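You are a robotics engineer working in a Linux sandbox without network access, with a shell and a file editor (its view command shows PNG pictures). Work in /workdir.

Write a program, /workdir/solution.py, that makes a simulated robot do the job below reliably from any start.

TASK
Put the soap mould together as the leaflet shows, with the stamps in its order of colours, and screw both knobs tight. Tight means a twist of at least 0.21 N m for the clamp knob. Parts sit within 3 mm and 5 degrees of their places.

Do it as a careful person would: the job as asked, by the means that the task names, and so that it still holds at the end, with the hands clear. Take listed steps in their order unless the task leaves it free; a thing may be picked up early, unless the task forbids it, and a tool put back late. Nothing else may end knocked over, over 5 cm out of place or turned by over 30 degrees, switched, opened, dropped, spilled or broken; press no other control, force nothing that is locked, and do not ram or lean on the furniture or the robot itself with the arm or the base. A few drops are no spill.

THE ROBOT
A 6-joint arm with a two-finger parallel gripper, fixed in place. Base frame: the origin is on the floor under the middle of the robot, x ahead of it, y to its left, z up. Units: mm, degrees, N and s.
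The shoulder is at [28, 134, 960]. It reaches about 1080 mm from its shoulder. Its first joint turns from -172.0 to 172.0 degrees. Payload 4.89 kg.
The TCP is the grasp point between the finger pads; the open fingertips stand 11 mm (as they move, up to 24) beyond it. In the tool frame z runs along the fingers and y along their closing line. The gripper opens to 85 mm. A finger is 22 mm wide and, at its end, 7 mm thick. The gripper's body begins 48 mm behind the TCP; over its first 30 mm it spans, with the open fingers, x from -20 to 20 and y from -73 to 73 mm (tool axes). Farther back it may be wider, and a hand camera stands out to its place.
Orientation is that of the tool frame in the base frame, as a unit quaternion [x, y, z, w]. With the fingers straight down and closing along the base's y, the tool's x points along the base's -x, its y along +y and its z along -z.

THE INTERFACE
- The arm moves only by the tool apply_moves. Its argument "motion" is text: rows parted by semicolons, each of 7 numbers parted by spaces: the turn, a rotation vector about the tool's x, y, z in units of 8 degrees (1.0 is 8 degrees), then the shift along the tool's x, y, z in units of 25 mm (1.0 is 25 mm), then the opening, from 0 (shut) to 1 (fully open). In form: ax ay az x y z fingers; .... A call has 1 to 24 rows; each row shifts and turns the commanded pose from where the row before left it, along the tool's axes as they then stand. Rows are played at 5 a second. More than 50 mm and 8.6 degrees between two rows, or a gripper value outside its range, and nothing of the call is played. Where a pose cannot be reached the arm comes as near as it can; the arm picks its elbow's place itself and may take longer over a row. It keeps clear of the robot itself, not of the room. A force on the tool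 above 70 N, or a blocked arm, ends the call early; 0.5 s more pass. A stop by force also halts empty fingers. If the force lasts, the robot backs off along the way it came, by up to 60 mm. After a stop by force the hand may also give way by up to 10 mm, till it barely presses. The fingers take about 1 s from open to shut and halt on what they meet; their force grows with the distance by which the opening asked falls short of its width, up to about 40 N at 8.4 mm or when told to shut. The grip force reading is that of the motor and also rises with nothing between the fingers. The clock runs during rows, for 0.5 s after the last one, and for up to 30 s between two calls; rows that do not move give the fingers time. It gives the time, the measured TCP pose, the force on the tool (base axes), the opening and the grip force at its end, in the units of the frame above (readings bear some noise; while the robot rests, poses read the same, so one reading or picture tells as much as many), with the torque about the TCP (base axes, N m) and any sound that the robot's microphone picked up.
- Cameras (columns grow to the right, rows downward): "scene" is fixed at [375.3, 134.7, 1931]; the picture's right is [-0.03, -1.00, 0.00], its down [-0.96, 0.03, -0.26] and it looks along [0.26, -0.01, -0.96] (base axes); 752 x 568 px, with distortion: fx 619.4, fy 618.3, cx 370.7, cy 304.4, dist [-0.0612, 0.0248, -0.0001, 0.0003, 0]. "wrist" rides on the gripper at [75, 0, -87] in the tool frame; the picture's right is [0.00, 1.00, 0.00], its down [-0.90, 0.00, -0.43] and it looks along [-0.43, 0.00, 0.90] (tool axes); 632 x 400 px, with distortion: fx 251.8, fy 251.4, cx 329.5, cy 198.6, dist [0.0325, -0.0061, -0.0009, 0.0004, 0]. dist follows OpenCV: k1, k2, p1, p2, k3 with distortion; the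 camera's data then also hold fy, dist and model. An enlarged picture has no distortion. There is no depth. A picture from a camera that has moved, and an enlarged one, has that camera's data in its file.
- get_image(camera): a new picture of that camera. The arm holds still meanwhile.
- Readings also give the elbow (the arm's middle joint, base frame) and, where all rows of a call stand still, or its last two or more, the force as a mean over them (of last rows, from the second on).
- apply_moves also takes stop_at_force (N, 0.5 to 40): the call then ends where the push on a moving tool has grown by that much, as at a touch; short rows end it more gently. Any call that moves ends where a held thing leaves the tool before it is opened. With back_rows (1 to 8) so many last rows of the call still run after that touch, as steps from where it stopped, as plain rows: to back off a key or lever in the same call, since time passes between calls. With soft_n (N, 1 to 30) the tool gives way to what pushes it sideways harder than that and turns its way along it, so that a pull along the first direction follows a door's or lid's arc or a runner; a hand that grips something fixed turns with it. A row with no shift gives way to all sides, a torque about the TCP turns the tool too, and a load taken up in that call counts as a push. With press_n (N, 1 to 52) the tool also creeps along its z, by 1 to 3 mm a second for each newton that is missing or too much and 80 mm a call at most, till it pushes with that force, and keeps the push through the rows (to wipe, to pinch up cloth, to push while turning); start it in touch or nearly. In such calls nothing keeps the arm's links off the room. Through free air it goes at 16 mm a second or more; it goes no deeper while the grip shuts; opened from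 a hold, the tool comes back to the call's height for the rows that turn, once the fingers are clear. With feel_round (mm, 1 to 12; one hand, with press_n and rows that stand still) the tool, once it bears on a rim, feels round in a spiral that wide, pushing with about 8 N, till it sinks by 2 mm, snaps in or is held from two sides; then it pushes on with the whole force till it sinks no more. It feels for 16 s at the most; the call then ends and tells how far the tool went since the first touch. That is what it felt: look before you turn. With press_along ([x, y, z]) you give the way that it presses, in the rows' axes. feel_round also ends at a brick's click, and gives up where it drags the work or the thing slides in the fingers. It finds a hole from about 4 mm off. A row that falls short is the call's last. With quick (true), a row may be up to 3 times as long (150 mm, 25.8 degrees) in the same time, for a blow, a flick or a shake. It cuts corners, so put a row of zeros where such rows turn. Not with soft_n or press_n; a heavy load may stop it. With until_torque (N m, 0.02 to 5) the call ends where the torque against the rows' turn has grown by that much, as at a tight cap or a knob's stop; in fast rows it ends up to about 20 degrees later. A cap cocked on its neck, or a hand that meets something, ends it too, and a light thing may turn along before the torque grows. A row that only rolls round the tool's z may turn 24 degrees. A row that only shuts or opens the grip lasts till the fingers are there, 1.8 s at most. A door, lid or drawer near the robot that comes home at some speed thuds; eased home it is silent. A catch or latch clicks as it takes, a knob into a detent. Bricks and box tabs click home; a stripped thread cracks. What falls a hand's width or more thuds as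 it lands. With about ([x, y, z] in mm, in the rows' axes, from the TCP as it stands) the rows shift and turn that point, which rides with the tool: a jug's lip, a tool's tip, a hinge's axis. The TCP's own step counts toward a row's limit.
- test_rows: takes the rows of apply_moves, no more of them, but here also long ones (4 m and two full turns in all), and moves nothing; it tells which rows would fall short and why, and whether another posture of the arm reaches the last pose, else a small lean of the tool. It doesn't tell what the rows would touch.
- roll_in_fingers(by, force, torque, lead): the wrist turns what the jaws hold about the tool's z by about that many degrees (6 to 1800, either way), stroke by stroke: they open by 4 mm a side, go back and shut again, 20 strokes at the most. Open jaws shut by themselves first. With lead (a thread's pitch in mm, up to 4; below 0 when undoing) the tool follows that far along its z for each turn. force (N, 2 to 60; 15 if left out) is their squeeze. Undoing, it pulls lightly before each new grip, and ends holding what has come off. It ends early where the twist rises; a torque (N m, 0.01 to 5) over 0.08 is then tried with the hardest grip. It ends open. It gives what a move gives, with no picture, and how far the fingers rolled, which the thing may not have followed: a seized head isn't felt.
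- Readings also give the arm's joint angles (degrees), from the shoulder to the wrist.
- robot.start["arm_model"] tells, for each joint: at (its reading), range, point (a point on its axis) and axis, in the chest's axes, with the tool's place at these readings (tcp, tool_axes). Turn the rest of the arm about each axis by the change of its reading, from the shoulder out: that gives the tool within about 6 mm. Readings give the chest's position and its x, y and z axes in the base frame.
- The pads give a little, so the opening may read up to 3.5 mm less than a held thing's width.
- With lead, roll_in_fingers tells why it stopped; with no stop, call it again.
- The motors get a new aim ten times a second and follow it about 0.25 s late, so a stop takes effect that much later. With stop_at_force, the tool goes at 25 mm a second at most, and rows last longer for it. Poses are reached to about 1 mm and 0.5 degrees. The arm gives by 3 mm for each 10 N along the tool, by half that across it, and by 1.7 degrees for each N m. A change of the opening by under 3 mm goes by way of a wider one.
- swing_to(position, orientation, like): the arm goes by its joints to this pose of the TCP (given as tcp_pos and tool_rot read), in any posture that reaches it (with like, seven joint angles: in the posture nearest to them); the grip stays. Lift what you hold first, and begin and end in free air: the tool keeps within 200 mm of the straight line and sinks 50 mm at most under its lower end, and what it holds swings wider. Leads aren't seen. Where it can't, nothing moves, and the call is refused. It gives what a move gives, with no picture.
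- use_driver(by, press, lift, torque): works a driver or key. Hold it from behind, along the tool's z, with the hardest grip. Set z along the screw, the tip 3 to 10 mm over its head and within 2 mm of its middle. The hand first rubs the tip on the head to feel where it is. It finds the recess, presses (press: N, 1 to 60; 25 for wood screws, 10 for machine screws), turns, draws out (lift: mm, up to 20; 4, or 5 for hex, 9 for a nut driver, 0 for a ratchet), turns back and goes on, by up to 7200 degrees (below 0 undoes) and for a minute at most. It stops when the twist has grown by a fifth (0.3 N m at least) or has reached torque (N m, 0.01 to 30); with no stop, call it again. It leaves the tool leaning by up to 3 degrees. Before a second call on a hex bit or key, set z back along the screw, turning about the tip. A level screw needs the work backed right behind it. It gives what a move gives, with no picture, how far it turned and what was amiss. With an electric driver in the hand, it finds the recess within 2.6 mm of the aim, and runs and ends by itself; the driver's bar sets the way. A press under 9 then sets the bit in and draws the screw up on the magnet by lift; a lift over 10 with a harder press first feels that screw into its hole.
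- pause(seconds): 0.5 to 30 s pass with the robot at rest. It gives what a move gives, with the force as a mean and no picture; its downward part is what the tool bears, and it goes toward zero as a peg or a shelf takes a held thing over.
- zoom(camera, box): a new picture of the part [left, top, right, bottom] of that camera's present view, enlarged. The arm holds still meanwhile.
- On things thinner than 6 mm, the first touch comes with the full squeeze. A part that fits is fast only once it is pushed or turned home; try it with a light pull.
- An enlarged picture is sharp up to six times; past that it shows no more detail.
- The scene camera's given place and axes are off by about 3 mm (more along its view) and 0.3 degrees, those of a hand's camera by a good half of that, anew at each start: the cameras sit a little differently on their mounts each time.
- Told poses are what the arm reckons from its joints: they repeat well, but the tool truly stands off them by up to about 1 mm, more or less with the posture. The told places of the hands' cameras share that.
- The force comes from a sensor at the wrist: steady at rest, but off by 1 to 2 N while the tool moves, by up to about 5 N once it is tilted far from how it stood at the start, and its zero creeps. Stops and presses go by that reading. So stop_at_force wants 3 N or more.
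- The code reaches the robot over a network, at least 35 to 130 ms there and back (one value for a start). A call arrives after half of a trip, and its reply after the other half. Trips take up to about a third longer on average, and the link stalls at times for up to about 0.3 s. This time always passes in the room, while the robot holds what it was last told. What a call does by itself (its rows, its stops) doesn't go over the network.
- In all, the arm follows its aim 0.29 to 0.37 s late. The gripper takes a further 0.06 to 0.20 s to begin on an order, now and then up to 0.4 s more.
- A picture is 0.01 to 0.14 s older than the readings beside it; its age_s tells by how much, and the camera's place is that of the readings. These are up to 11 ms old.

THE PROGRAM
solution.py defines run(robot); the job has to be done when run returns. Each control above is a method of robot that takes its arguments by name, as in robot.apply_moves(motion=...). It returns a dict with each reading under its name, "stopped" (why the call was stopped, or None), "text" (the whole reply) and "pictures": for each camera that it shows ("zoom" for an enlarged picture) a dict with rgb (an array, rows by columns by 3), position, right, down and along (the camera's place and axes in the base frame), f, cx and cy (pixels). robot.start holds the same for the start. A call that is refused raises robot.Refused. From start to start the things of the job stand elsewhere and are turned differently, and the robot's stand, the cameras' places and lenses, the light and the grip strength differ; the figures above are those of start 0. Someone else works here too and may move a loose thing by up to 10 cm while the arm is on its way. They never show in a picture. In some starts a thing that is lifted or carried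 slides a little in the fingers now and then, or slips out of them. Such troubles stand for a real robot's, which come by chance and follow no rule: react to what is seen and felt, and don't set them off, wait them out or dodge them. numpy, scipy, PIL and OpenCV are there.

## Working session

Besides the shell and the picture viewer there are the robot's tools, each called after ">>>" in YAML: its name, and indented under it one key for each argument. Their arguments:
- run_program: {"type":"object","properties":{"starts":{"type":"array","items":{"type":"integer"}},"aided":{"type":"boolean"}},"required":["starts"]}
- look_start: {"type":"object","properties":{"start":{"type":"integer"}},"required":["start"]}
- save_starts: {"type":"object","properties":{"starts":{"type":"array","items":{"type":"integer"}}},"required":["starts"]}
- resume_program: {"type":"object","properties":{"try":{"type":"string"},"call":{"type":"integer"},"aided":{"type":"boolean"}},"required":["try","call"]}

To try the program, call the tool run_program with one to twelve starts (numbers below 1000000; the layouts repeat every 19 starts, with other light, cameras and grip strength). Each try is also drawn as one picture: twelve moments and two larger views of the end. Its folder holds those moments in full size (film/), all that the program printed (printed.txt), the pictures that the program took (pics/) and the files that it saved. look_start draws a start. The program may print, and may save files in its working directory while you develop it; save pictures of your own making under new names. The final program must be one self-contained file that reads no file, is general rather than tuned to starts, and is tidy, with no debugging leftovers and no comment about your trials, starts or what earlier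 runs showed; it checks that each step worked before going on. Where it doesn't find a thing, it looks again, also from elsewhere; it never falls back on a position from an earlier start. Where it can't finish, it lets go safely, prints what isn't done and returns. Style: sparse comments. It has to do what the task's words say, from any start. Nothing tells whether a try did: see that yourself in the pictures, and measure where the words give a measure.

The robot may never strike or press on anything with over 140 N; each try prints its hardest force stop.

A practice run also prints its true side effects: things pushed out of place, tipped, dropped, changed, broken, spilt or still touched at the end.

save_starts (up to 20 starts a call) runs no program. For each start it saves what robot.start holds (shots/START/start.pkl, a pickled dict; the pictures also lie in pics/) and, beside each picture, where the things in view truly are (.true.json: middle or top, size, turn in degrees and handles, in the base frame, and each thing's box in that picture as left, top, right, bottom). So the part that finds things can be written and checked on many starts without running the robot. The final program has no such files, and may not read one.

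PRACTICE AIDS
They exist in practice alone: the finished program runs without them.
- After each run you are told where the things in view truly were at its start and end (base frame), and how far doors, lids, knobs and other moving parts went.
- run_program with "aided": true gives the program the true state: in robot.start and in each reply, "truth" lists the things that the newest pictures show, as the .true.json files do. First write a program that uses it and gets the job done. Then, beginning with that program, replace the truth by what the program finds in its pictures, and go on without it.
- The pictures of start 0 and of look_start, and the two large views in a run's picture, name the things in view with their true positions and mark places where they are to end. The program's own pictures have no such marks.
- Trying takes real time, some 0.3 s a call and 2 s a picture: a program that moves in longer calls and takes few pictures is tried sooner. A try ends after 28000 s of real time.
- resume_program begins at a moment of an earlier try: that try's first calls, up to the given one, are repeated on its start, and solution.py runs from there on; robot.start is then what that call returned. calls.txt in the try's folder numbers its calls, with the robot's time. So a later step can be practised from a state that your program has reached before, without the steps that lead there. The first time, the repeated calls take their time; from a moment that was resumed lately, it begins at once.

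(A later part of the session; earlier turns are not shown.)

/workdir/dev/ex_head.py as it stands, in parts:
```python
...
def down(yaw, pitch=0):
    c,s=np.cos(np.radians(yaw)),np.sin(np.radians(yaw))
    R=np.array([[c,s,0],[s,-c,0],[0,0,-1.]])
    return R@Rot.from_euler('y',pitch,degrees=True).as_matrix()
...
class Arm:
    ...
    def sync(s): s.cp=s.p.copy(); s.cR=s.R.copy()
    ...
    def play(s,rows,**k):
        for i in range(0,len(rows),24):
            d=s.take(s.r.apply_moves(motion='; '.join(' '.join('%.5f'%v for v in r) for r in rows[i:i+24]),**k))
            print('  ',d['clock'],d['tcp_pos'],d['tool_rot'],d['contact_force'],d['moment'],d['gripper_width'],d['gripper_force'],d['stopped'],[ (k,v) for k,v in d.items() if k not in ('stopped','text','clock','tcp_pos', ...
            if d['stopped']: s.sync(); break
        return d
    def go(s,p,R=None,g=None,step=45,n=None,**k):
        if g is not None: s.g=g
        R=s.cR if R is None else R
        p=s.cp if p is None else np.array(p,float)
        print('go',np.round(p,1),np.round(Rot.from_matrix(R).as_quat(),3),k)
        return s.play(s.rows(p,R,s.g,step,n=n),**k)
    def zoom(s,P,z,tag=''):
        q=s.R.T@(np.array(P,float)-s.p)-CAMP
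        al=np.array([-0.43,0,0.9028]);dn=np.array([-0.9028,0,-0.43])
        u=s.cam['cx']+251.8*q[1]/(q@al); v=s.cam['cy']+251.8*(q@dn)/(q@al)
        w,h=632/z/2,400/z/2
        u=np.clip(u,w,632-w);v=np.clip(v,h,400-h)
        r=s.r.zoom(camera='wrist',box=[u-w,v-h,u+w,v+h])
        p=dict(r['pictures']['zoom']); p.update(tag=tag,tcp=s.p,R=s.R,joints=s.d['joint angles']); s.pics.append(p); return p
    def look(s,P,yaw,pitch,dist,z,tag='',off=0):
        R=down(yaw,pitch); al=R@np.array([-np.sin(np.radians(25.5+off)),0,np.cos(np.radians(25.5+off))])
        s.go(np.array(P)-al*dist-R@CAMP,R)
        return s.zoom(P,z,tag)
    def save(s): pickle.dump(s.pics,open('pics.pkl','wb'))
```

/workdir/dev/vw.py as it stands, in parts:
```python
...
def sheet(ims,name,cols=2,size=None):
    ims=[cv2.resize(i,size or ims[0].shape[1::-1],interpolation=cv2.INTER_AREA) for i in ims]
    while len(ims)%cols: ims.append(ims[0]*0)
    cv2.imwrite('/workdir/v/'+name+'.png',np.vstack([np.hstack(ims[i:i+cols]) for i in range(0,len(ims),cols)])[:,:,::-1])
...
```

```bash
cd /workdir; cat > dev/meas.py <<'E'
import pickle,cv2,numpy as np
from scipy.optimize import least_squares
from scipy.spatial.transform import Rotation as Rot
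from scipy.ndimage import gaussian_filter1d
np.set_printoptions(precision=2,suppress=True,linewidth=160)
def cam(p,c):
    A=np.array([p['right'],p['down'],p['along']]).T
    return p['position']+A@c[:3], A@Rot.from_rotvec(np.radians(c[3:6])).as_matrix(), p['f']*(1+c[6]/100)
def pr(p,c,P):
    o,A,f=cam(p,c); q=(P-o)@A
    return q[...,:2]/q[...,2:]*f+[p['cx'],p['cy']]
def line(a,b,n):
    a,b=np.array(a,float),np.array(b,float); t=np.linspace(.08,.92,n)[:,None]
    return np.hstack([a+(b-a)*t,np.tile((b-a)/np.linalg.norm(b-a),(n,1))])
def circ(c,r,n=20):
    t=np.arange(n)*2*np.pi/n
    return np.c_[c[0]+r*np.cos(t),c[1]+r*np.sin(t),c[2]+0*t,-np.sin(t),np.cos(t),0*t]
def rect(x0,x1,y0,y1,z,nx,ny):
    return np.vstack([line((x0,y0,z),(x1,y0,z),nx),line((x0,y1,z),(x1,y1,z),nx),line((x0,y0,z),(x0,y1,z),ny),line((x1,y0,z),(x1,y1,z),ny)])
def search(p,c,E,r):
    uv=pr(p,c,E[:,:3]); t=pr(p,c,E[:,:3]+.5*E[:,3:])-uv; t/=np.linalg.norm(t,axis=1)[:,None]+1e-9; n=t[:,::-1]*[1,-1]
    h,w=p['rgb'].shape[:2]
    ok=(uv[:,0]>8)&(uv[:,0]<w-8)&(uv[:,1]>8)&(uv[:,1]<h-8)
    s=np.arange(-r-3,r+3.01,.25); im=p['rgb'].astype(np.float32); prof=0
    for k in (-2,-1,0,1,2):
        g=(uv[:,None]+k*t[:,None]+s[None,:,None]*n[:,None]).astype(np.float32)
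        prof=prof+cv2.remap(im,g[...,0],g[...,1],cv2.INTER_CUBIC)/5
    d=np.linalg.norm(gaussian_filter1d(prof,3,axis=1,order=1),axis=2)*4
    i=np.argmax((d*np.exp(-.5*(s/r)**2))[:,8:-8],1)+8; a=np.arange(len(i))
    for _ in range(4): i=np.clip(i+(d[a,i+1]>d[a,i])-(d[a,i-1]>d[a,i]).astype(int),2,len(s)-3)
    off=s[i]+.25*np.clip(.5*(d[a,i-1]-d[a,i+1])/(d[a,i-1]-2*d[a,i]+d[a,i+1]-1e-9),-1,1)
    ok&=d[a,i]>2.5
    return ok,uv+off[:,None]*n,n
def fit(pics,model,x0,c0,freecam,rs,fix=(),quiet=False):
    names=list(x0); x=np.array([x0[k] for k in names]+list(c0),float); N=len(names)
    free=[i for i,k in enumerate(names) if k not in fix]+[N+i for i in freecam]
    def E(x):
        d=dict(zip(names,x)); e=model(d)
        R=Rot.from_euler('xyz',[d.get('roll',0),d.get('pitch',0),d['yaw']],degrees=True).as_matrix()
        return np.hstack([e[:,:3]@R.T+[d['x'],d['y'],d['z']],e[:,3:]@R.T])
    for r in rs:
        e=E(x); M=[]
        for p in pics:
            sc=p['f']/np.linalg.norm(e[:,:3].mean(0)-p['position'])
            M.append(search(p,x[N:],e,max(1.5,r*sc))+(sc,))
        def res(v):
            y=x.copy(); y[free]=v; e=E(y)
            return np.concatenate([((pr(p,y[N:],e[ok,:3])-m[ok])*n[ok]).sum(1) for p,(ok,m,n,sc) in zip(pics,M)]+[.02*(v-x[free])])
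        s=least_squares(res,x[free],loss='cauchy',f_scale=max(.4,r*.7)); x[free]=s.x
    if not quiet: print({k:round(float(v),2) for k,v in zip(names,x)},x[N:],'med',np.median(abs(s.fun)).round(3),len(s.fun))
    ims=[]
    for p in pics:
        im=cv2.resize(p['rgb'],None,fx=2,fy=2,interpolation=cv2.INTER_CUBIC)
        for u in pr(p,x[N:],E(x)[:,:3]):
            if abs(u).max()<3000: cv2.circle(im,tuple(np.round((u*2+.5)*16).astype(int)),16,(255,0,255),-1,cv2.LINE_AA,4)
        ims.append(im)
    return dict(zip(names,x)),x[N:],ims
E
cat > dev/m1.py <<'E'
from meas import *; from vw import sheet
P=pickle.load(open('../runs/006_start0/pics.pkl','rb'))
def base(d):
    e=[rect(-d['W']/2,d['W']/2,-d['L']/2,d['L']/2,0,20,30)]
    for s in (-1,1):
        e.append(rect(s*d['gx']-d['gw']/2,s*d['gx']+d['gw']/2,-d['gl']/2,d['gl']/2,0,5,30))
        for k in (-1.5,-.5,.5,1.5): e.append(circ((s*d['px'],k*d['py'],d['ph']),d['pr'],12))
    e.append(rect(-d['W']/2,-d['W']/2+d['rw'],-d['rl']/2,d['rl']/2,0,4,10))
    return np.vstack(e)
x0=dict(x=815,y=124,z=767,yaw=0,roll=0,pitch=0,W=194,L=325,gx=77.5,gw=12.6,gl=309,px=36.5,py=59,ph=6,pr=2.7,rw=9.5,rl=117)
pics=[P[i] for i in range(44)]
d,c,_=fit(pics[:11],base,x0,np.zeros(7),[],[3,2,1],fix=('z','roll','pitch','ph'))
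d,c,_=fit(pics,base,d,np.zeros(7),range(6),[4,3,2,1.5,1,.7,.5])
d,c,ims=fit(pics,base,d,c,range(7),[.7,.5])
sheet([ims[i] for i in (1,7,12,40)],'a',2,(948,600))
E
cd dev; time python3 m1.py
```

```text
{'x': 814.67, 'y': 123.5, 'z': 767.0, 'yaw': 0.15, 'roll': 0.0, 'pitch': 0.0, 'W': 192.9, 'L': 325.49, 'gx': 76.93, 'gw': 12.13, 'gl': 307.68, 'px': 36.59, 'py': 59.37, 'ph': 6.0, 'pr': 2.96, 'rw': 10.01, 'rl': 117.23} [0. 0. 0. 0. 0. 0. 0.] med 0.337 865
{'x': 819.37, 'y': 122.28, 'z': 598.3, 'yaw': -12.98, 'roll': -0.07, 'pitch': 0.14, 'W': 302.94, 'L': 510.1, 'gx': 120.66, 'gw': 18.75, 'gl': 481.98, 'px': 57.33, 'py': 92.94, 'ph': 9.88, 'pr': 4.66, 'rw': 15.55, 'rl': 184.31} [ 30.97 -39.14 -14.87  -0.03  -5.54  11.84   0.  ] med 0.211 3671
{'x': 819.27, 'y': 122.33, 'z': 599.86, 'yaw': -12.91, 'roll': -0.07, 'pitch': 0.14, 'W': 300.68, 'L': 506.29, 'gx': 119.75, 'gw': 18.61, 'gl': 478.37, 'px': 56.9, 'py': 92.24, 'ph': 9.81, 'pr': 4.62, 'rw': 15.43, 'rl': 182.93} [ 30.57 -39.13 -12.69  -0.03  -5.5   11.78  -0.03] med 0.211 3672
real	0m13.573s
user	0m20.303s
sys	0m0.697s
```

View /workdir/v/a.png

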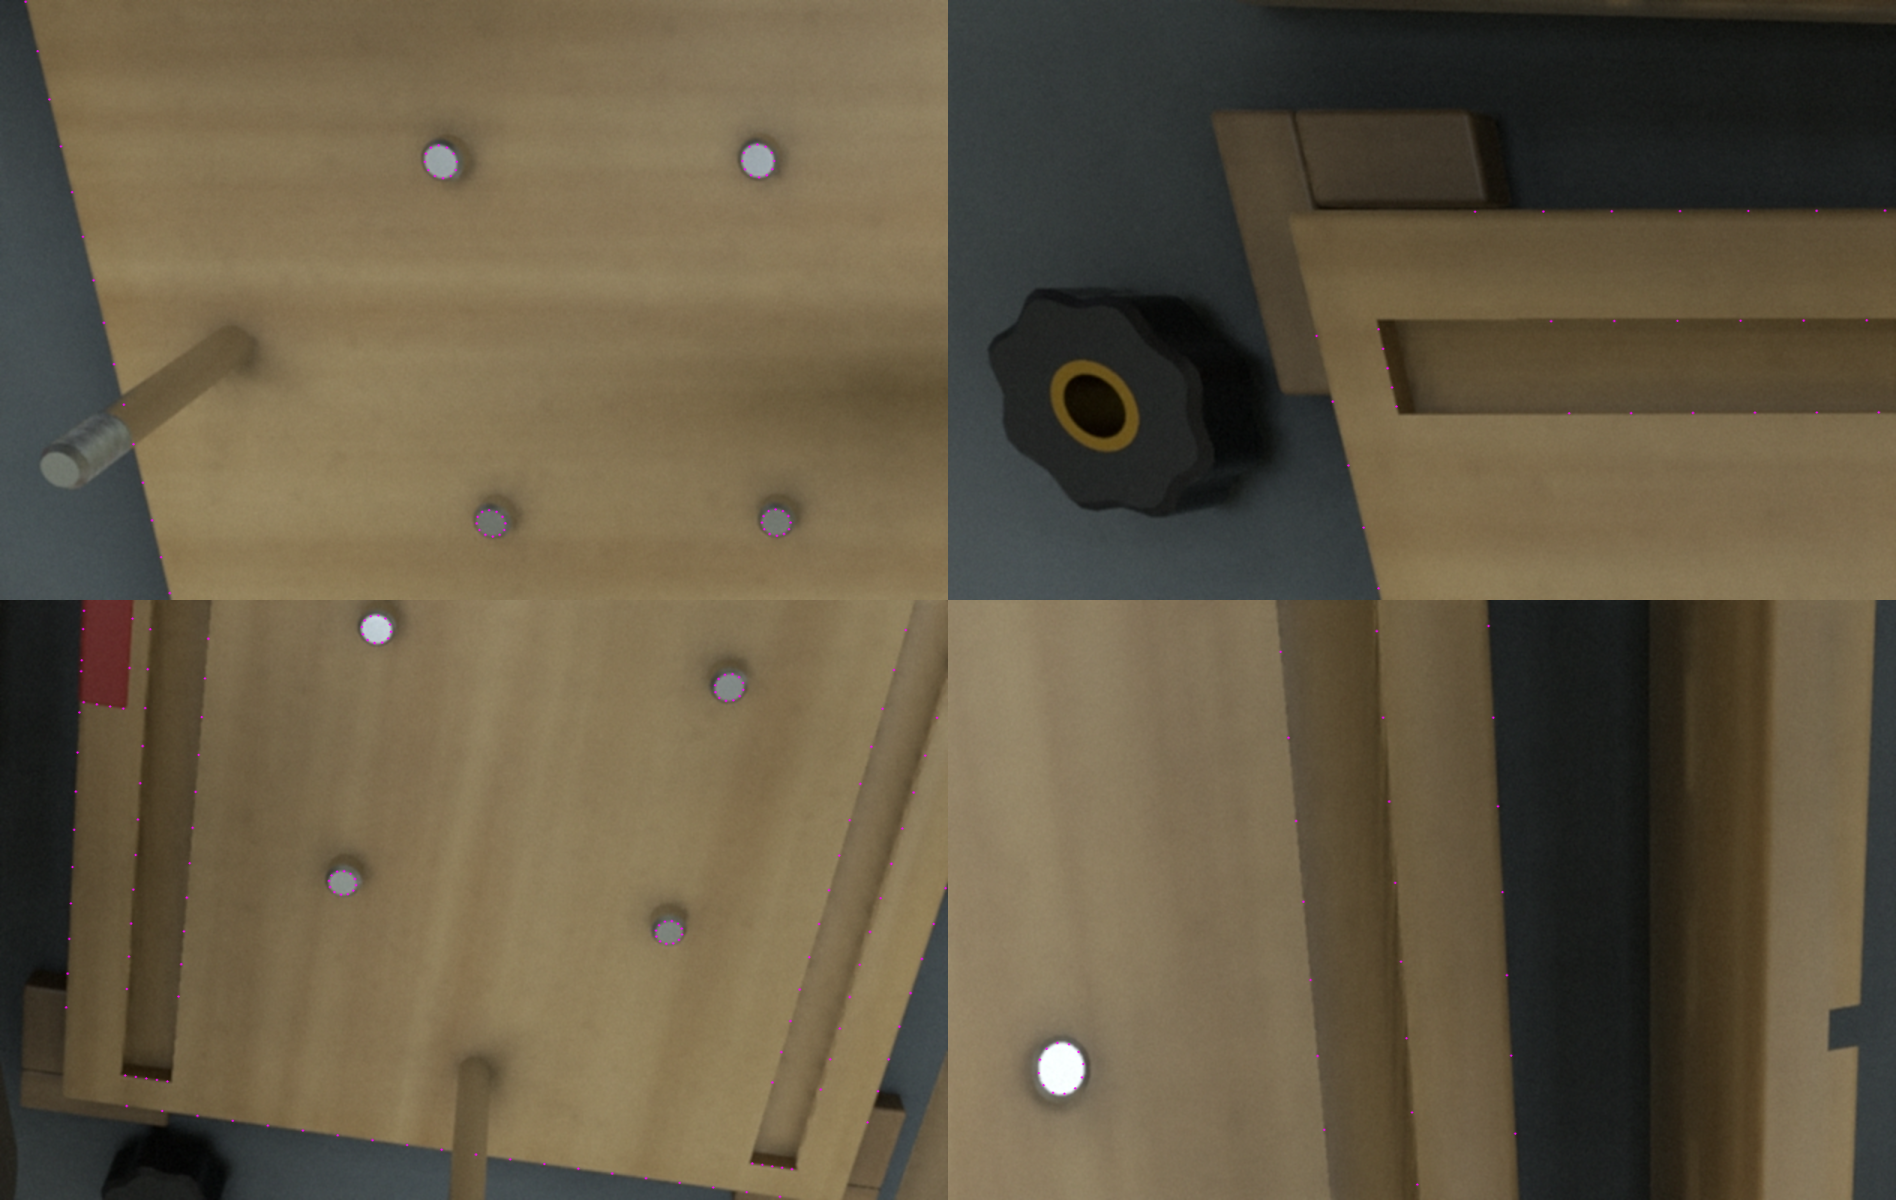

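```bash
cd /workdir; python3 - <<'E'
s=open('dev/ex_head.py').read()
s=s.replace("if d['stopped']: s.sync(); break","if d['stopped'] or 'out of reach' in d['text']: s.sync(); break")
open('dev/ex_head.py','w').write(s)
E
cat dev/ex_head.py > solution.py; cat >> solution.py <<'E'
def szoom(a,P,z,tag):
    c=a.r.start['pictures']['scene']; q=np.array([c['right'],c['down'],c['along']])@(np.array(P)-c['position'])
    u,v=q[:2]/q[2]*c['f']+[c['cx'],c['cy']]; w,h=376/z,284/z
    p=dict(a.r.zoom(camera='scene',box=[u-w,v-h,u+w,v+h])['pictures']['zoom']); p.update(tag=tag,tcp=a.p,R=a.R,w=a.d['gripper_width']); a.pics.append(p)
def run(robot):
    # start 10
    a=Arm(robot)
    a.go([500,125,1000],down(180))
    B=np.array([615,125,770.])
    for yaw,pitch,dist,off in ((180,0,300,-10),(100,0,260,-5),(260,0,260,-5),(180,20,240,0),(180,-20,330,0),(180,0,380,-25),(120,0,300,5)):
        a.look(B,yaw,pitch,dist,2,'base',off=off)
        for dy in (-125,125):
            for dx in (-45,45):
                a.zoom(B+[dx,dy,0],4,'base')
    a.go([500,125,1000],down(180))
    for tag,P,z,y0 in (('side',[467,125,785],2,180),('end',[555,384,775],3,180),('long',[555,427,775],2.2,180),('short',[555,505,775],3.5,180),('bar',[615,-225,760],3,180)):
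        for yaw,pitch in ((180,20),(180,-15),(90,-15),(270,-15)):
            a.look(P,yaw,pitch,280,z,tag,off=-5)
            if tag=='side':
                for dy in (-120,0,120): a.zoom(np.array(P)+[0,dy,0],6,tag)
            else: a.zoom(P,6,tag)
        a.go([500,P[1],1000],down(180))
    for yaw in (134+90,134):
        a.go([400,230,1050],down(yaw))
        for g in (1,0.5,0.15,0):
            a.go(None,g=g); szoom(a,a.p+[0,0,55],2.5 if g else 1.5,'grip')
            p=dict(robot.get_image(camera='wrist')['pictures']['wrist']); p.update(tag='self',w=a.d['gripper_width'],tcp=a.p,R=a.R); a.pics.append(p)
    a.save()
E
```

```text
(no output)
```

>>> run_program:
  starts: [10]

```text
start 10: the program ran to its end; ended at 135 s after 143 calls; force stops 0; side effects: none; picture: runs/007_start10/film.png
truly, at the start (base frame, mm): mould side middle [467.0, 125.0, 771.0], turned -90.0 degrees; mould end middle [555.0, 340.0, 769.0], turned 0.0 degrees; clamp bar middle [615.0, -225.0, 759.0], turned -90.0 degrees; mould side middle [415.0, 125.0, 771.0], turned -90.0 degrees; mould end middle [555.0, 384.0, 769.0], turned 0.0 degrees; clamp bar middle [615.0, -291.0, 759.0], turned -90.0 degrees; long divider middle [555.0, 427.0, 769.0], turned 0.0 degrees; short divider middle [555.0, 466.0, 769.0], turned 0.0 degrees; short divider middle [555.0, 505.0, 769.0], turned 0.0 degrees; short divider middle [555.0, 544.0, 769.0], turned 0.0 degrees; flower stamp middle [362.0, -140.0, 751.0], turned -2.0 degrees; star stamp middle [364.0, 99.0, 752.0], turned 98.0 degrees; ring stamp middle [363.0, -211.0, 751.0], turned -37.0 degrees; pearl stamp middle [685.0, -130.0, 755.0], turned 75.0 degrees; ring stamp middle [749.0, -227.0, 751.0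], turned 45.0 degrees; pearl stamp middle [483.0, -203.0, 755.0], turned -27.0 degrees
truly, at the end (base frame, mm): mould side middle [467.0, 125.0, 771.0], turned -90.0 degrees; mould end middle [555.0, 340.0, 769.0], turned 0.0 degrees; clamp bar middle [615.0, -225.0, 759.0], turned -90.0 degrees; mould side middle [415.0, 125.0, 771.0], turned -90.0 degrees; mould end middle [555.0, 384.0, 769.0], turned 0.0 degrees; clamp bar middle [615.0, -291.0, 759.0], turned -90.0 degrees; long divider middle [555.0, 427.0, 769.0], turned 0.0 degrees; short divider middle [555.0, 466.0, 769.0], turned 0.0 degrees; short divider middle [555.0, 505.0, 769.0], turned 0.0 degrees; short divider middle [555.0, 544.0, 769.0], turned 0.0 degrees; flower stamp middle [362.0, -140.0, 751.0], turned -2.0 degrees; star stamp middle [364.0, 99.0, 752.0], turned 98.0 degrees; ring stamp middle [363.0, -211.0, 751.0], turned -37.0 degrees; pearl stamp middle [685.0, -130.0, 755.0], turned 75.0 degrees; ring stamp middle [749.0, -227.0, 751.0], turned 45.0 degrees; pearl stamp middle [483.0, -203.0, 755.0], turned -27.0 degrees
 85.1 0.0 None []
go [ 615.  -157.4  923.3] [ 0.701  0.701 -0.092  0.092] {}
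   105.0 [620.3, -155.0, 919.8] [0.698, 0.705, -0.091, 0.09] [-0.7, 0.1, -1.6] [-0.09, -0.11, 0.04] 85.1 0.1 None []
go [ 615.  -292.6  923.3] [-0.701  0.701  0.092  0.092] {}
   110.6 [621.3, -290.5, 919.4] [0.705, -0.697, -0.094, -0.094] [0.4, 1.0, 0.0] [-0.12, 0.08, 0.0] 85.1 0.0 None []
go [ 500. -225. 1000.] [0. 1. 0. 0.] {}
   114.1 [506.1, -224.9, 996.7] [-0.008, 1.0, 0.003, 0.0] [0.2, -0.1, -0.7] [0.04, 0.02, 0.0] 85.1 0.0 None []
go [ 400.  230. 1050.] [-0.375  0.927  0.     0.   ] {}
   117.0 [399.7, 228.3, 1049.3] [-0.38, 0.925, 0.003, 0.0] [-0.5, -0.7, -0.4] [0.11, -0.06, 0.01] 85.1 0.1 None []
go [ 400.  230. 1050.] [-0.375  0.927  0.     0.   ] {}
   118.0 [400.5, 228.3, 1049.6] [-0.381, 0.925, 0.004, -0.001] [0.2, -0.6, -0.7] [0.09, 0.02, 0.01] 85.1 0.1 None [('mean force', [0.22, -0.49, -0.58])]
go [ 400.  230. 1050.] [-0.375  0.927  0.     0.   ] {}
   120.1 [400.5, 228.3, 1049.6] [-0.381, 0.925, 0.004, -0.001] [0.0, -0.4, -0.3] [0.06, -0.02, 0.0] 42.0 0.1 None [('mean force', [0.21, -0.45, -0.36])]
go [ 400.  230. 1050.] [-0.375  0.927  0.     0.   ] {}
   121.9 [400.6, 228.3, 1049.5] [-0.381, 0.925, 0.004, -0.001] [0.2, -0.5, -0.1] [0.08, 0.03, 0.0] 13.2 0.0 None [('mean force', [0.27, -0.42, -0.13])]
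go [ 400.  230. 1050.] [-0.375  0.927  0.     0.   ] {}
   123.6 [400.5, 228.3, 1049.6] [-0.381, 0.925, 0.004, -0.001] [0.0, -0.1, -0.1] [0.02, -0.02, 0.01] 0.0 18.7 None [('mean force', [0.27, -0.2, -0.08])]
go [ 400.  230. 1050.] [0.391 0.921 0.    0.   ] {}
   127.1 [400.7, 228.5, 1048.5] [0.384, 0.923, 0.002, -0.002] [0.2, 0.4, -0.2] [-0.05, 0.02, 0.01] 0.0 19.3 None []
go [ 400.  230. 1050.] [0.391 0.921 0.    0.   ] {}
   129.3 [400.7, 228.5, 1049.0] [0.384, 0.924, 0.002, -0.002] [0.0, 0.0, -0.2] [0.0, -0.01, 0.01] 85.1 0.1 None [('mean force', [0.17, 0.3, -0.16])]
go [ 400.  230. 1050.] [0.391 0.921 0.    0.   ] {}
   131.1 [400.7, 228.5, 1049.0] [0.384, 0.924, 0.002, -0.002] [0.3, 0.3, -0.1] [-0.04, 0.05, 0.0] 42.0 0.0 None [('mean force', [0.17, 0.18, -0.2])]
go [ 400.  230. 1050.] [0.391 0.921 0.    0.   ] {}
   133.0 [400.7, 228.5, 1049.0] [0.384, 0.924, 0.002, -0.002] [0.0, 0.3, -0.5] [-0.03, 0.0, 0.0] 13.2 0.0 None [('mean force', [0.19, 0.23, -0.37])]
go [ 400.  230. 1050.] [0.391 0.921 0.    0.   ] {}
   134.5 [400.7, 228.5, 1049.0] [0.384, 0.924, 0.002, -0.002] [0.5, 0.1, -0.7] [-0.02, 0.07, 0.01] 0.0 19.3 None [('mean force', [0.18, 0.23, -0.51])]
```

```bash
cd /workdir; python3 - <<'E'
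import re,numpy as np
from scipy.spatial.transform import Rotation as Rot
np.set_printoptions(precision=1,suppress=True)
L=open('runs/007_start10/printed.txt').read().split('\n')
tgt=None
for i,l in enumerate(L[:80]):
    v=[np.array(x.replace(',',' ').split(),float) for x in re.findall(r'\[([-0-9., ]+)\]',l)[:2]]
    if l.startswith('go'): tgt=v
    elif v and (L[i+1].startswith('go')): print(tgt[0],v[0]-tgt[0],np.degrees((Rot.from_quat(v[1])*Rot.from_quat(tgt[1]).inv()).as_rotvec()), l[l.find('None'):][:200] if 'None []' not in l else '')
E
cd dev; python3 - <<'E'
s=open('m1.py').read()
s=s.replace('006_start0','007_start10').replace('x=815','x=615').replace('range(44)','range(35)').replace('pics[:11]','pics[:5]').replace('(1,7,12,40)','(1,7,22,30)').replace("z=767","z=769").replace("W=194,L=325,gx=77.5,gw=12.6,gl=309,px=36.5,py=59","W=192,L=325,gx=77,gw=12.6,gl=309,px=36.5,py=59.4")
open('m1.py','w').write(s)
E
python3 m1.py
```

```text
[ 500.  125. 1000.] [-0.3  1.1 -0.7] [-0.1  0.   0. ] 
[609.8 125.  972.1] [ 0.5  0.6 -0.1] [0.  0.2 0. ] 
[612.2 140.8 926.5] [ 0.4  0.4 -0.8] [0.1 0.2 0.2] 
[612.2 109.2 926.5] [ 0.1  0.8 -0.8] [0.  0.2 0.2] 
[632.7 125.  901.5] [-0.3  0.2 -0.3] [-0.1 -0.1  0. ] 
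[479.9 125.  945.2] [-0.2 -0.1 -0.2] [-0.  -0.4  0.2] 
[ 686.7  125.  1063. ] [ 0.3  0.3 -0.7] [0.2 0.  0.1] 
[576.4 191.9 941.5] [-0.1  0.6  0. ] [ 0.   0.  -0.3] 
[ 500.  125. 1000.] [-0.2  0.1 -0.3] [ 0.   0.  -0.1] 
[505.3 125.  957.6] [ 0.1  0.5 -0.8] [0. 0. 0.] 
[399.4 125.  948.3] [-0.1  0.4 -1.1] [ 0.2 -0.2 -0.1] 
[467.  192.6 948.3] [ 0.8  0.4 -0.6] [-0.2 -0.1  0.2] 
[467.   57.4 948.3] [ 0.2  0.2 -0.9] [-0.  -0.   0.2] 
[ 500.  125. 1000.] [ 0.4  0.1 -0.9] [ 0.  -0.2  0.2] 
[593.3 384.  947.6] [-0.6  1.3 -0.4] [0.2 0.  0.3] 
[487.4 384.  938.3] [-0.3  0.4  0.1] [ 0.1 -0.1  0.4] 
[555.  451.6 938.3] [-0.7  0.6  0.2] [ 0.2 -0.2  0.1] 
[555.  316.4 938.3] [-0.4  0.4 -0.5] [ 0.2 -0.2  0.3] 
[ 500.  384. 1000.] [-1.  -0.4 -0.1] [ 0.3 -0.2  0.2] 
[593.3 427.  947.6] [-0.8  0.8 -0.6] [ 0.1 -0.1  0.5] 
[487.4 427.  938.3] [-1.1  0.1  0. ] [0.2 0.1 0.5] 
[555.  494.6 938.3] [-1.7  0.3  0.1] [ 0.  -0.1  0.5] 
[555.  359.4 938.3] [-0.1  0.1  0.2] [0.1 0.  0.5] 
[ 500.  427. 1000.] [-0.8 -0.2  0.3] [0.5 0.  0.3] 
[593.3 505.  947.6] [-0.8  0.5  0.2] [-0.1 -0.1  0.5] 
[487.4 505.  938.3] [-1.4 -0.7  0.3] [ 0.3 -0.1  0.7] 
[555.  572.6 938.3] [-1.9  0.3 -0.1] [0.5 0.  0.2] 
[555.  437.4 938.3] [-0.5  0.   0. ] [ 0.4 -0.3  0.5] 
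[ 500.  505. 1000.] [-2.  -0.4  0.2] [ 0.2 -0.2  0.5] 
[ 653.3 -225.   932.6] [ 5.5  2.3 -3.9] [0.3 0.1 0.4] 
[ 547.4 -225.   923.3] [ 6.   1.2 -3.6] [0.3 0.1 0.7] 
[ 615.  -157.4  923.3] [ 5.3  2.4 -3.5] [0.3 0.2 0.6] 
[ 615.  -292.6  923.3] [ 6.3  2.1 -3.9] [ 0.3 -0.1  0.6] 
[ 500. -225. 1000.] [ 6.1  0.1 -3.3] [0.3 0.  0.9] 
[ 400.  230. 1050.] [-0.3 -1.7 -0.7] [0.3 0.1 0.6] 
[ 400.  230. 1050.] [ 0.5 -1.7 -0.4] [0.4 0.3 0.7] None [('mean force', [0.22, -0.49, -0.58])]
[ 400.  230. 1050.] [ 0.5 -1.7 -0.4] [0.4 0.3 0.7] None [('mean force', [0.21, -0.45, -0.36])]
[ 400.  230. 1050.] [ 0.6 -1.7 -0.5] [0.4 0.3 0.7] None [('mean force', [0.27, -0.42, -0.13])]
[ 400.  230. 1050.] [ 0.5 -1.7 -0.4] [0.4 0.3 0.7] None [('mean force', [0.27, -0.2, -0.08])]
[ 400.  230. 1050.] [ 0.7 -1.5 -1.5] [0.3 0.1 0.8] 
{'x': 612.93, 'y': 127.0, 'z': 769.0, 'yaw': 0.2, 'roll': 0.0, 'pitch': 0.0, 'W': 186.82, 'L': 326.93, 'gx': 78.78, 'gw': 10.9, 'gl': 309.08, 'px': 36.84, 'py': 59.6, 'ph': 6.0, 'pr': 0.37, 'rw': 6.53, 'rl': 117.79} [0. 0. 0. 0. 0. 0. 0.] med 0.395 555
{'x': 613.25, 'y': 125.33, 'z': 766.08, 'yaw': 0.13, 'roll': 0.03, 'pitch': 0.1, 'W': 195.14, 'L': 328.7, 'gx': 77.72, 'gw': 12.03, 'gl': 310.61, 'px': 34.02, 'py': 59.09, 'ph': 6.57, 'pr': -0.0, 'rw': 13.72, 'rl': 118.32} [-2.06  1.44  2.5  -0.19  0.03  0.13  0.  ] med 0.385 3693
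{'x': 613.28, 'y': 125.33, 'z': 766.05, 'yaw': 0.13, 'roll': 0.04, 'pitch': 0.17, 'W': 195.24, 'L': 328.64, 'gx': 77.77, 'gw': 12.06, 'gl': 310.58, 'px': 33.98, 'py': 59.28, 'ph': 6.54, 'pr': -0.0, 'rw': 13.7, 'rl': 118.37} [-2.13  1.47  1.79 -0.18  0.04  0.14  0.26] med 0.376 3701
```

```bash
cd /workdir/dev; cat > m1.py <<'E'
from meas import *; from vw import sheet
P=pickle.load(open('../runs/007_start10/pics.pkl','rb'))
def base(d):
    e=[rect(-d['W']/2,d['W']/2,-d['L']/2,d['L']/2,0,20,30)]
    for s in (-1,1):
        e.append(rect(s*d['gx']-d['gw']/2,s*d['gx']+d['gw']/2,-d['gl']/2,d['gl']/2,0,5,30))
        for k in (-1.5,-.5,.5,1.5): e.append(circ((s*d['px'],k*d['py'],d['ph']),d['pr'],12))
    e.append(rect(-d['W']/2,-d['W']/2+d['rw'],-d['rl']/2,d['rl']/2,0,4,10))
    return np.vstack(e)
x0=dict(x=615,y=125,z=767,yaw=0,roll=0,pitch=0,W=194,L=327,gx=77.5,gw=12.1,gl=309.5,px=36.8,py=59.7,ph=6.3,pr=3,rw=10,rl=117.8)
pics=[P[i] for i in range(35)]
F=('W','L','gx','gw','gl','px','py','ph','pr','rw','rl')
d,c,_=fit(pics,base,x0,np.zeros(7),range(6),[5,4,3,2,1.5,1],fix=F)
d,c,_=fit(pics,base,d,c,range(6),[1,.7,.5,.5])
pickle.dump((d,c),open('cal10.pkl','wb'))
d,c,ims=fit(pics,base,d,c,range(7),[.7,.5])
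for k in range(7):
    e,_,_=fit(pics[5*k:5*k+5],base,d,c,[],[.7,.5],fix=F,quiet=True); print(np.array([e[n]-d[n] for n in ('x','y','z','roll','pitch','yaw')]))
sheet([ims[i] for i in (1,7,22,30)],'a',2,(948,600))
E
python3 m1.py
```

```text
{'x': 613.22, 'y': 125.32, 'z': 765.84, 'yaw': 0.1, 'roll': 0.03, 'pitch': 0.18, 'W': 194.0, 'L': 327.0, 'gx': 77.5, 'gw': 12.1, 'gl': 309.5, 'px': 36.8, 'py': 59.7, 'ph': 6.3, 'pr': 3.0, 'rw': 10.0, 'rl': 117.8} [-1.7   1.5   3.81 -0.11 -0.03  0.15  0.  ] med 0.471 3689
{'x': 613.18, 'y': 125.27, 'z': 766.24, 'yaw': 0.05, 'roll': -0.0, 'pitch': 0.09, 'W': 195.18, 'L': 328.71, 'gx': 77.75, 'gw': 12.05, 'gl': 310.67, 'px': 36.95, 'py': 59.9, 'ph': 6.44, 'pr': 2.98, 'rw': 10.09, 'rl': 118.48} [-1.52  1.21  2.23 -0.22 -0.08  0.18  0.  ] med 0.305 3685
{'x': 613.2, 'y': 125.28, 'z': 766.15, 'yaw': 0.06, 'roll': 0.03, 'pitch': 0.15, 'W': 195.26, 'L': 328.7, 'gx': 77.79, 'gw': 12.08, 'gl': 310.68, 'px': 36.96, 'py': 59.91, 'ph': 6.45, 'pr': 2.98, 'rw': 10.1, 'rl': 118.51} [-1.66  1.28  1.62 -0.21 -0.05  0.19  0.23] med 0.301 3685
[ 0.09 -0.02 -0.01  0.02 -0.01  0.02]
[ 0.14 -0.32  0.14 -0.09 -0.05  0.01]
[ 0.03  0.06 -0.02  0.04  0.04 -0.01]
[-0.07 -0.16  0.23 -0.02 -0.03 -0.03]
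[ 0.34  0.15 -0.41  0.03 -0.05  0.02]
[-0.03  0.   -0.12 -0.03 -0.02  0.02]
[-0.15  0.25  0.25  0.    0.02  0.01]
```

```bash
cd /workdir/dev; cat > m2.py <<'E'
from meas import *; from vw import sheet
P=pickle.load(open('../runs/007_start10/pics.pkl','rb'))
_,c=pickle.load(open('cal10.pkl','rb'))
T=lambda t:[p for p in P if p['tag']==t]
def slotted(d,slots):
    L,W,D=d['L']/2,d['W']/2,d['D']
    e=[line((-L,-W,0),(L,-W,0),40),line((-L,-W,0),(-L,W,0),8),line((L,-W,0),(L,W,0),8)]
    xs=[-L]+[x+s*w/2 for x,w in slots for s in (-1,1)]+[L]
    for a,b in zip(xs[::2],xs[1::2]): e.append(line((a,W,0),(b,W,0),8))
    for x,w in slots:
        e+=[line((x-w/2,W-.5,0),(x-w/2,W-D+.5,0),5),line((x+w/2,W-.5,0),(x+w/2,W-D+.5,0),5),line((x-w/2+.5,W-D,0),(x+w/2-.5,W-D,0),5)]
    return np.vstack(e)
ims=[]
m=lambda d:slotted(d,[(-d['e'],d['ew']),(-d['p'],d['w']),(0,d['w']),(d['p'],d['w']),(d['e'],d['ew'])])
x0=dict(x=467,y=125,z=794,yaw=-90,roll=0,pitch=0,L=310,W=12,D=4,e=123,ew=10.6,p=60,w=4.6)
d,_,_=fit(T('side'),m,x0,c,[],[3,2,1.5,1],fix=list(x0)[4:]); d,_,i=fit(T('side'),m,d,c,[],[1,.7,.5,.4]); ims+=[i[1],i[10]]
m=lambda d:slotted(d,[(0,d['w'])])
for yaw in (0,180):
  x0=dict(x=555,y=384,z=789,yaw=yaw,roll=0,pitch=0,L=151,W=10,D=3.5,w=4.6)
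  d,_,_=fit(T('end'),m,x0,c,[],[3,2,1.5,1],fix=list(x0)[4:]); d,_,i=fit(T('end'),m,d,c,[],[1,.7,.5,.4]); ims+=[i[1]]
def longd(d):
    L,W=d['L']/2,d['W']/2
    xs=[-L]+[x*d['p']+s*d['w']/2 for x in (-1,0,1) for s in (-1,1)]+[L]
    return np.vstack([rect(a,b,-W,W,0,10,5) for a,b in zip(xs[::2],xs[1::2])])
x0=dict(x=555,y=427,z=789,yaw=0,roll=0,pitch=0,L=243,W=4,p=60,w=4.6)
d,_,_=fit(T('long'),longd,x0,c,[],[2,1.5,1],fix=list(x0)[4:]); d,_,i=fit(T('long'),longd,d,c,[],[1,.7,.5,.4]); ims+=[i[5]]
m=lambda d:rect(-d['L']/2,d['L']/2,-d['W']/2,d['W']/2,0,20,6)
x0=dict(x=555,y=505,z=789,yaw=0,roll=0,pitch=0,L=151,W=4)
d,_,_=fit(T('short'),m,x0,c,[],[2,1.5,1],fix=list(x0)[4:]); d,_,i=fit(T('short'),m,d,c,[],[1,.7,.5,.4]); ims+=[i[4]]
m=lambda d:np.vstack([rect(-d['L']/2,d['L']/2,-d['W']/2,d['W']/2,0,20,10),circ((0,0,0),d['r'])])
x0=dict(x=615,y=-225,z=769,yaw=0,roll=0,pitch=0,L=186,W=36,r=4.5)
d,_,_=fit(T('bar'),m,x0,c,[],[2,1.5,1],fix=list(x0)[4:]); d,_,i=fit(T('bar'),m,d,c,[],[1,.7,.5,.4]); ims+=[i[4],i[1]]
sheet(ims,'a',2,(948,600))
sheet([p['rgb'] for p in T('grip')[:4]],'b',2)
E
python3 m2.py
```

```text
{'x': 465.17, 'y': 125.29, 'z': 793.35, 'yaw': -89.93, 'roll': 0.0, 'pitch': 0.0, 'L': 310.0, 'W': 12.0, 'D': 4.0, 'e': 123.0, 'ew': 10.6, 'p': 60.0, 'w': 4.6} [-1.52  1.21  2.23 -0.22 -0.08  0.18  0.  ] med 0.453 1237
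{'x': 465.17, 'y': 125.19, 'z': 793.77, 'yaw': -89.94, 'roll': -1.41, 'pitch': 0.05, 'L': 308.67, 'W': 11.9, 'D': 3.93, 'e': 122.83, 'ew': 10.51, 'p': 59.98, 'w': 4.43} [-1.52  1.21  2.23 -0.22 -0.08  0.18  0.  ] med 0.336 1243
{'x': 553.19, 'y': 384.37, 'z': 788.27, 'yaw': 0.08, 'roll': 0.0, 'pitch': 0.0, 'L': 151.0, 'W': 10.0, 'D': 3.5, 'w': 4.6} [-1.52  1.21  2.23 -0.22 -0.08  0.18  0.  ] med 0.653 538
{'x': 553.2, 'y': 384.34, 'z': 788.34, 'yaw': 0.03, 'roll': -0.74, 'pitch': 0.11, 'L': 150.58, 'W': 9.69, 'D': 4.16, 'w': 4.4} [-1.52  1.21  2.23 -0.22 -0.08  0.18  0.  ] med 0.294 545
{'x': 553.12, 'y': 384.21, 'z': 788.23, 'yaw': 179.96, 'roll': 0.0, 'pitch': 0.0, 'L': 151.0, 'W': 10.0, 'D': 3.5, 'w': 4.6} [-1.52  1.21  2.23 -0.22 -0.08  0.18  0.  ] med 0.528 435
{'x': 553.21, 'y': 384.34, 'z': 788.34, 'yaw': 179.99, 'roll': 0.81, 'pitch': -0.08, 'L': 150.55, 'W': 9.68, 'D': 5.53, 'w': 4.66} [-1.52  1.21  2.23 -0.22 -0.08  0.18  0.  ] med 0.235 467
{'x': 553.17, 'y': 427.38, 'z': 788.39, 'yaw': 0.02, 'roll': 0.0, 'pitch': 0.0, 'L': 243.0, 'W': 4.0, 'p': 60.0, 'w': 4.6} [-1.52  1.21  2.23 -0.22 -0.08  0.18  0.  ] med 0.298 611
{'x': 553.22, 'y': 427.38, 'z': 788.39, 'yaw': 0.03, 'roll': 1.1, 'pitch': 0.11, 'L': 242.38, 'W': 3.91, 'p': 59.96, 'w': 4.44} [-1.52  1.21  2.23 -0.22 -0.08  0.18  0.  ] med 0.202 617
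{'x': 553.25, 'y': 505.3, 'z': 788.51, 'yaw': 0.03, 'roll': 0.0, 'pitch': 0.0, 'L': 151.0, 'W': 4.0} [-1.52  1.21  2.23 -0.22 -0.08  0.18  0.  ] med 0.231 299
{'x': 553.31, 'y': 505.28, 'z': 788.52, 'yaw': 0.04, 'roll': 1.05, 'pitch': 0.1, 'L': 150.29, 'W': 3.93} [-1.52  1.21  2.23 -0.22 -0.08  0.18  0.  ] med 0.164 303
{'x': 613.28, 'y': -224.86, 'z': 768.71, 'yaw': 0.05, 'roll': 0.0, 'pitch': 0.0, 'L': 186.0, 'W': 36.0, 'r': 4.5} [-1.52  1.21  2.23 -0.22 -0.08  0.18  0.  ] med 0.468 456
{'x': 613.01, 'y': -224.87, 'z': 768.77, 'yaw': 0.05, 'roll': -0.03, 'pitch': 0.1, 'L': 184.85, 'W': 35.86, 'r': 4.85} [-1.52  1.21  2.23 -0.22 -0.08  0.18  0.  ] med 0.236 463
```

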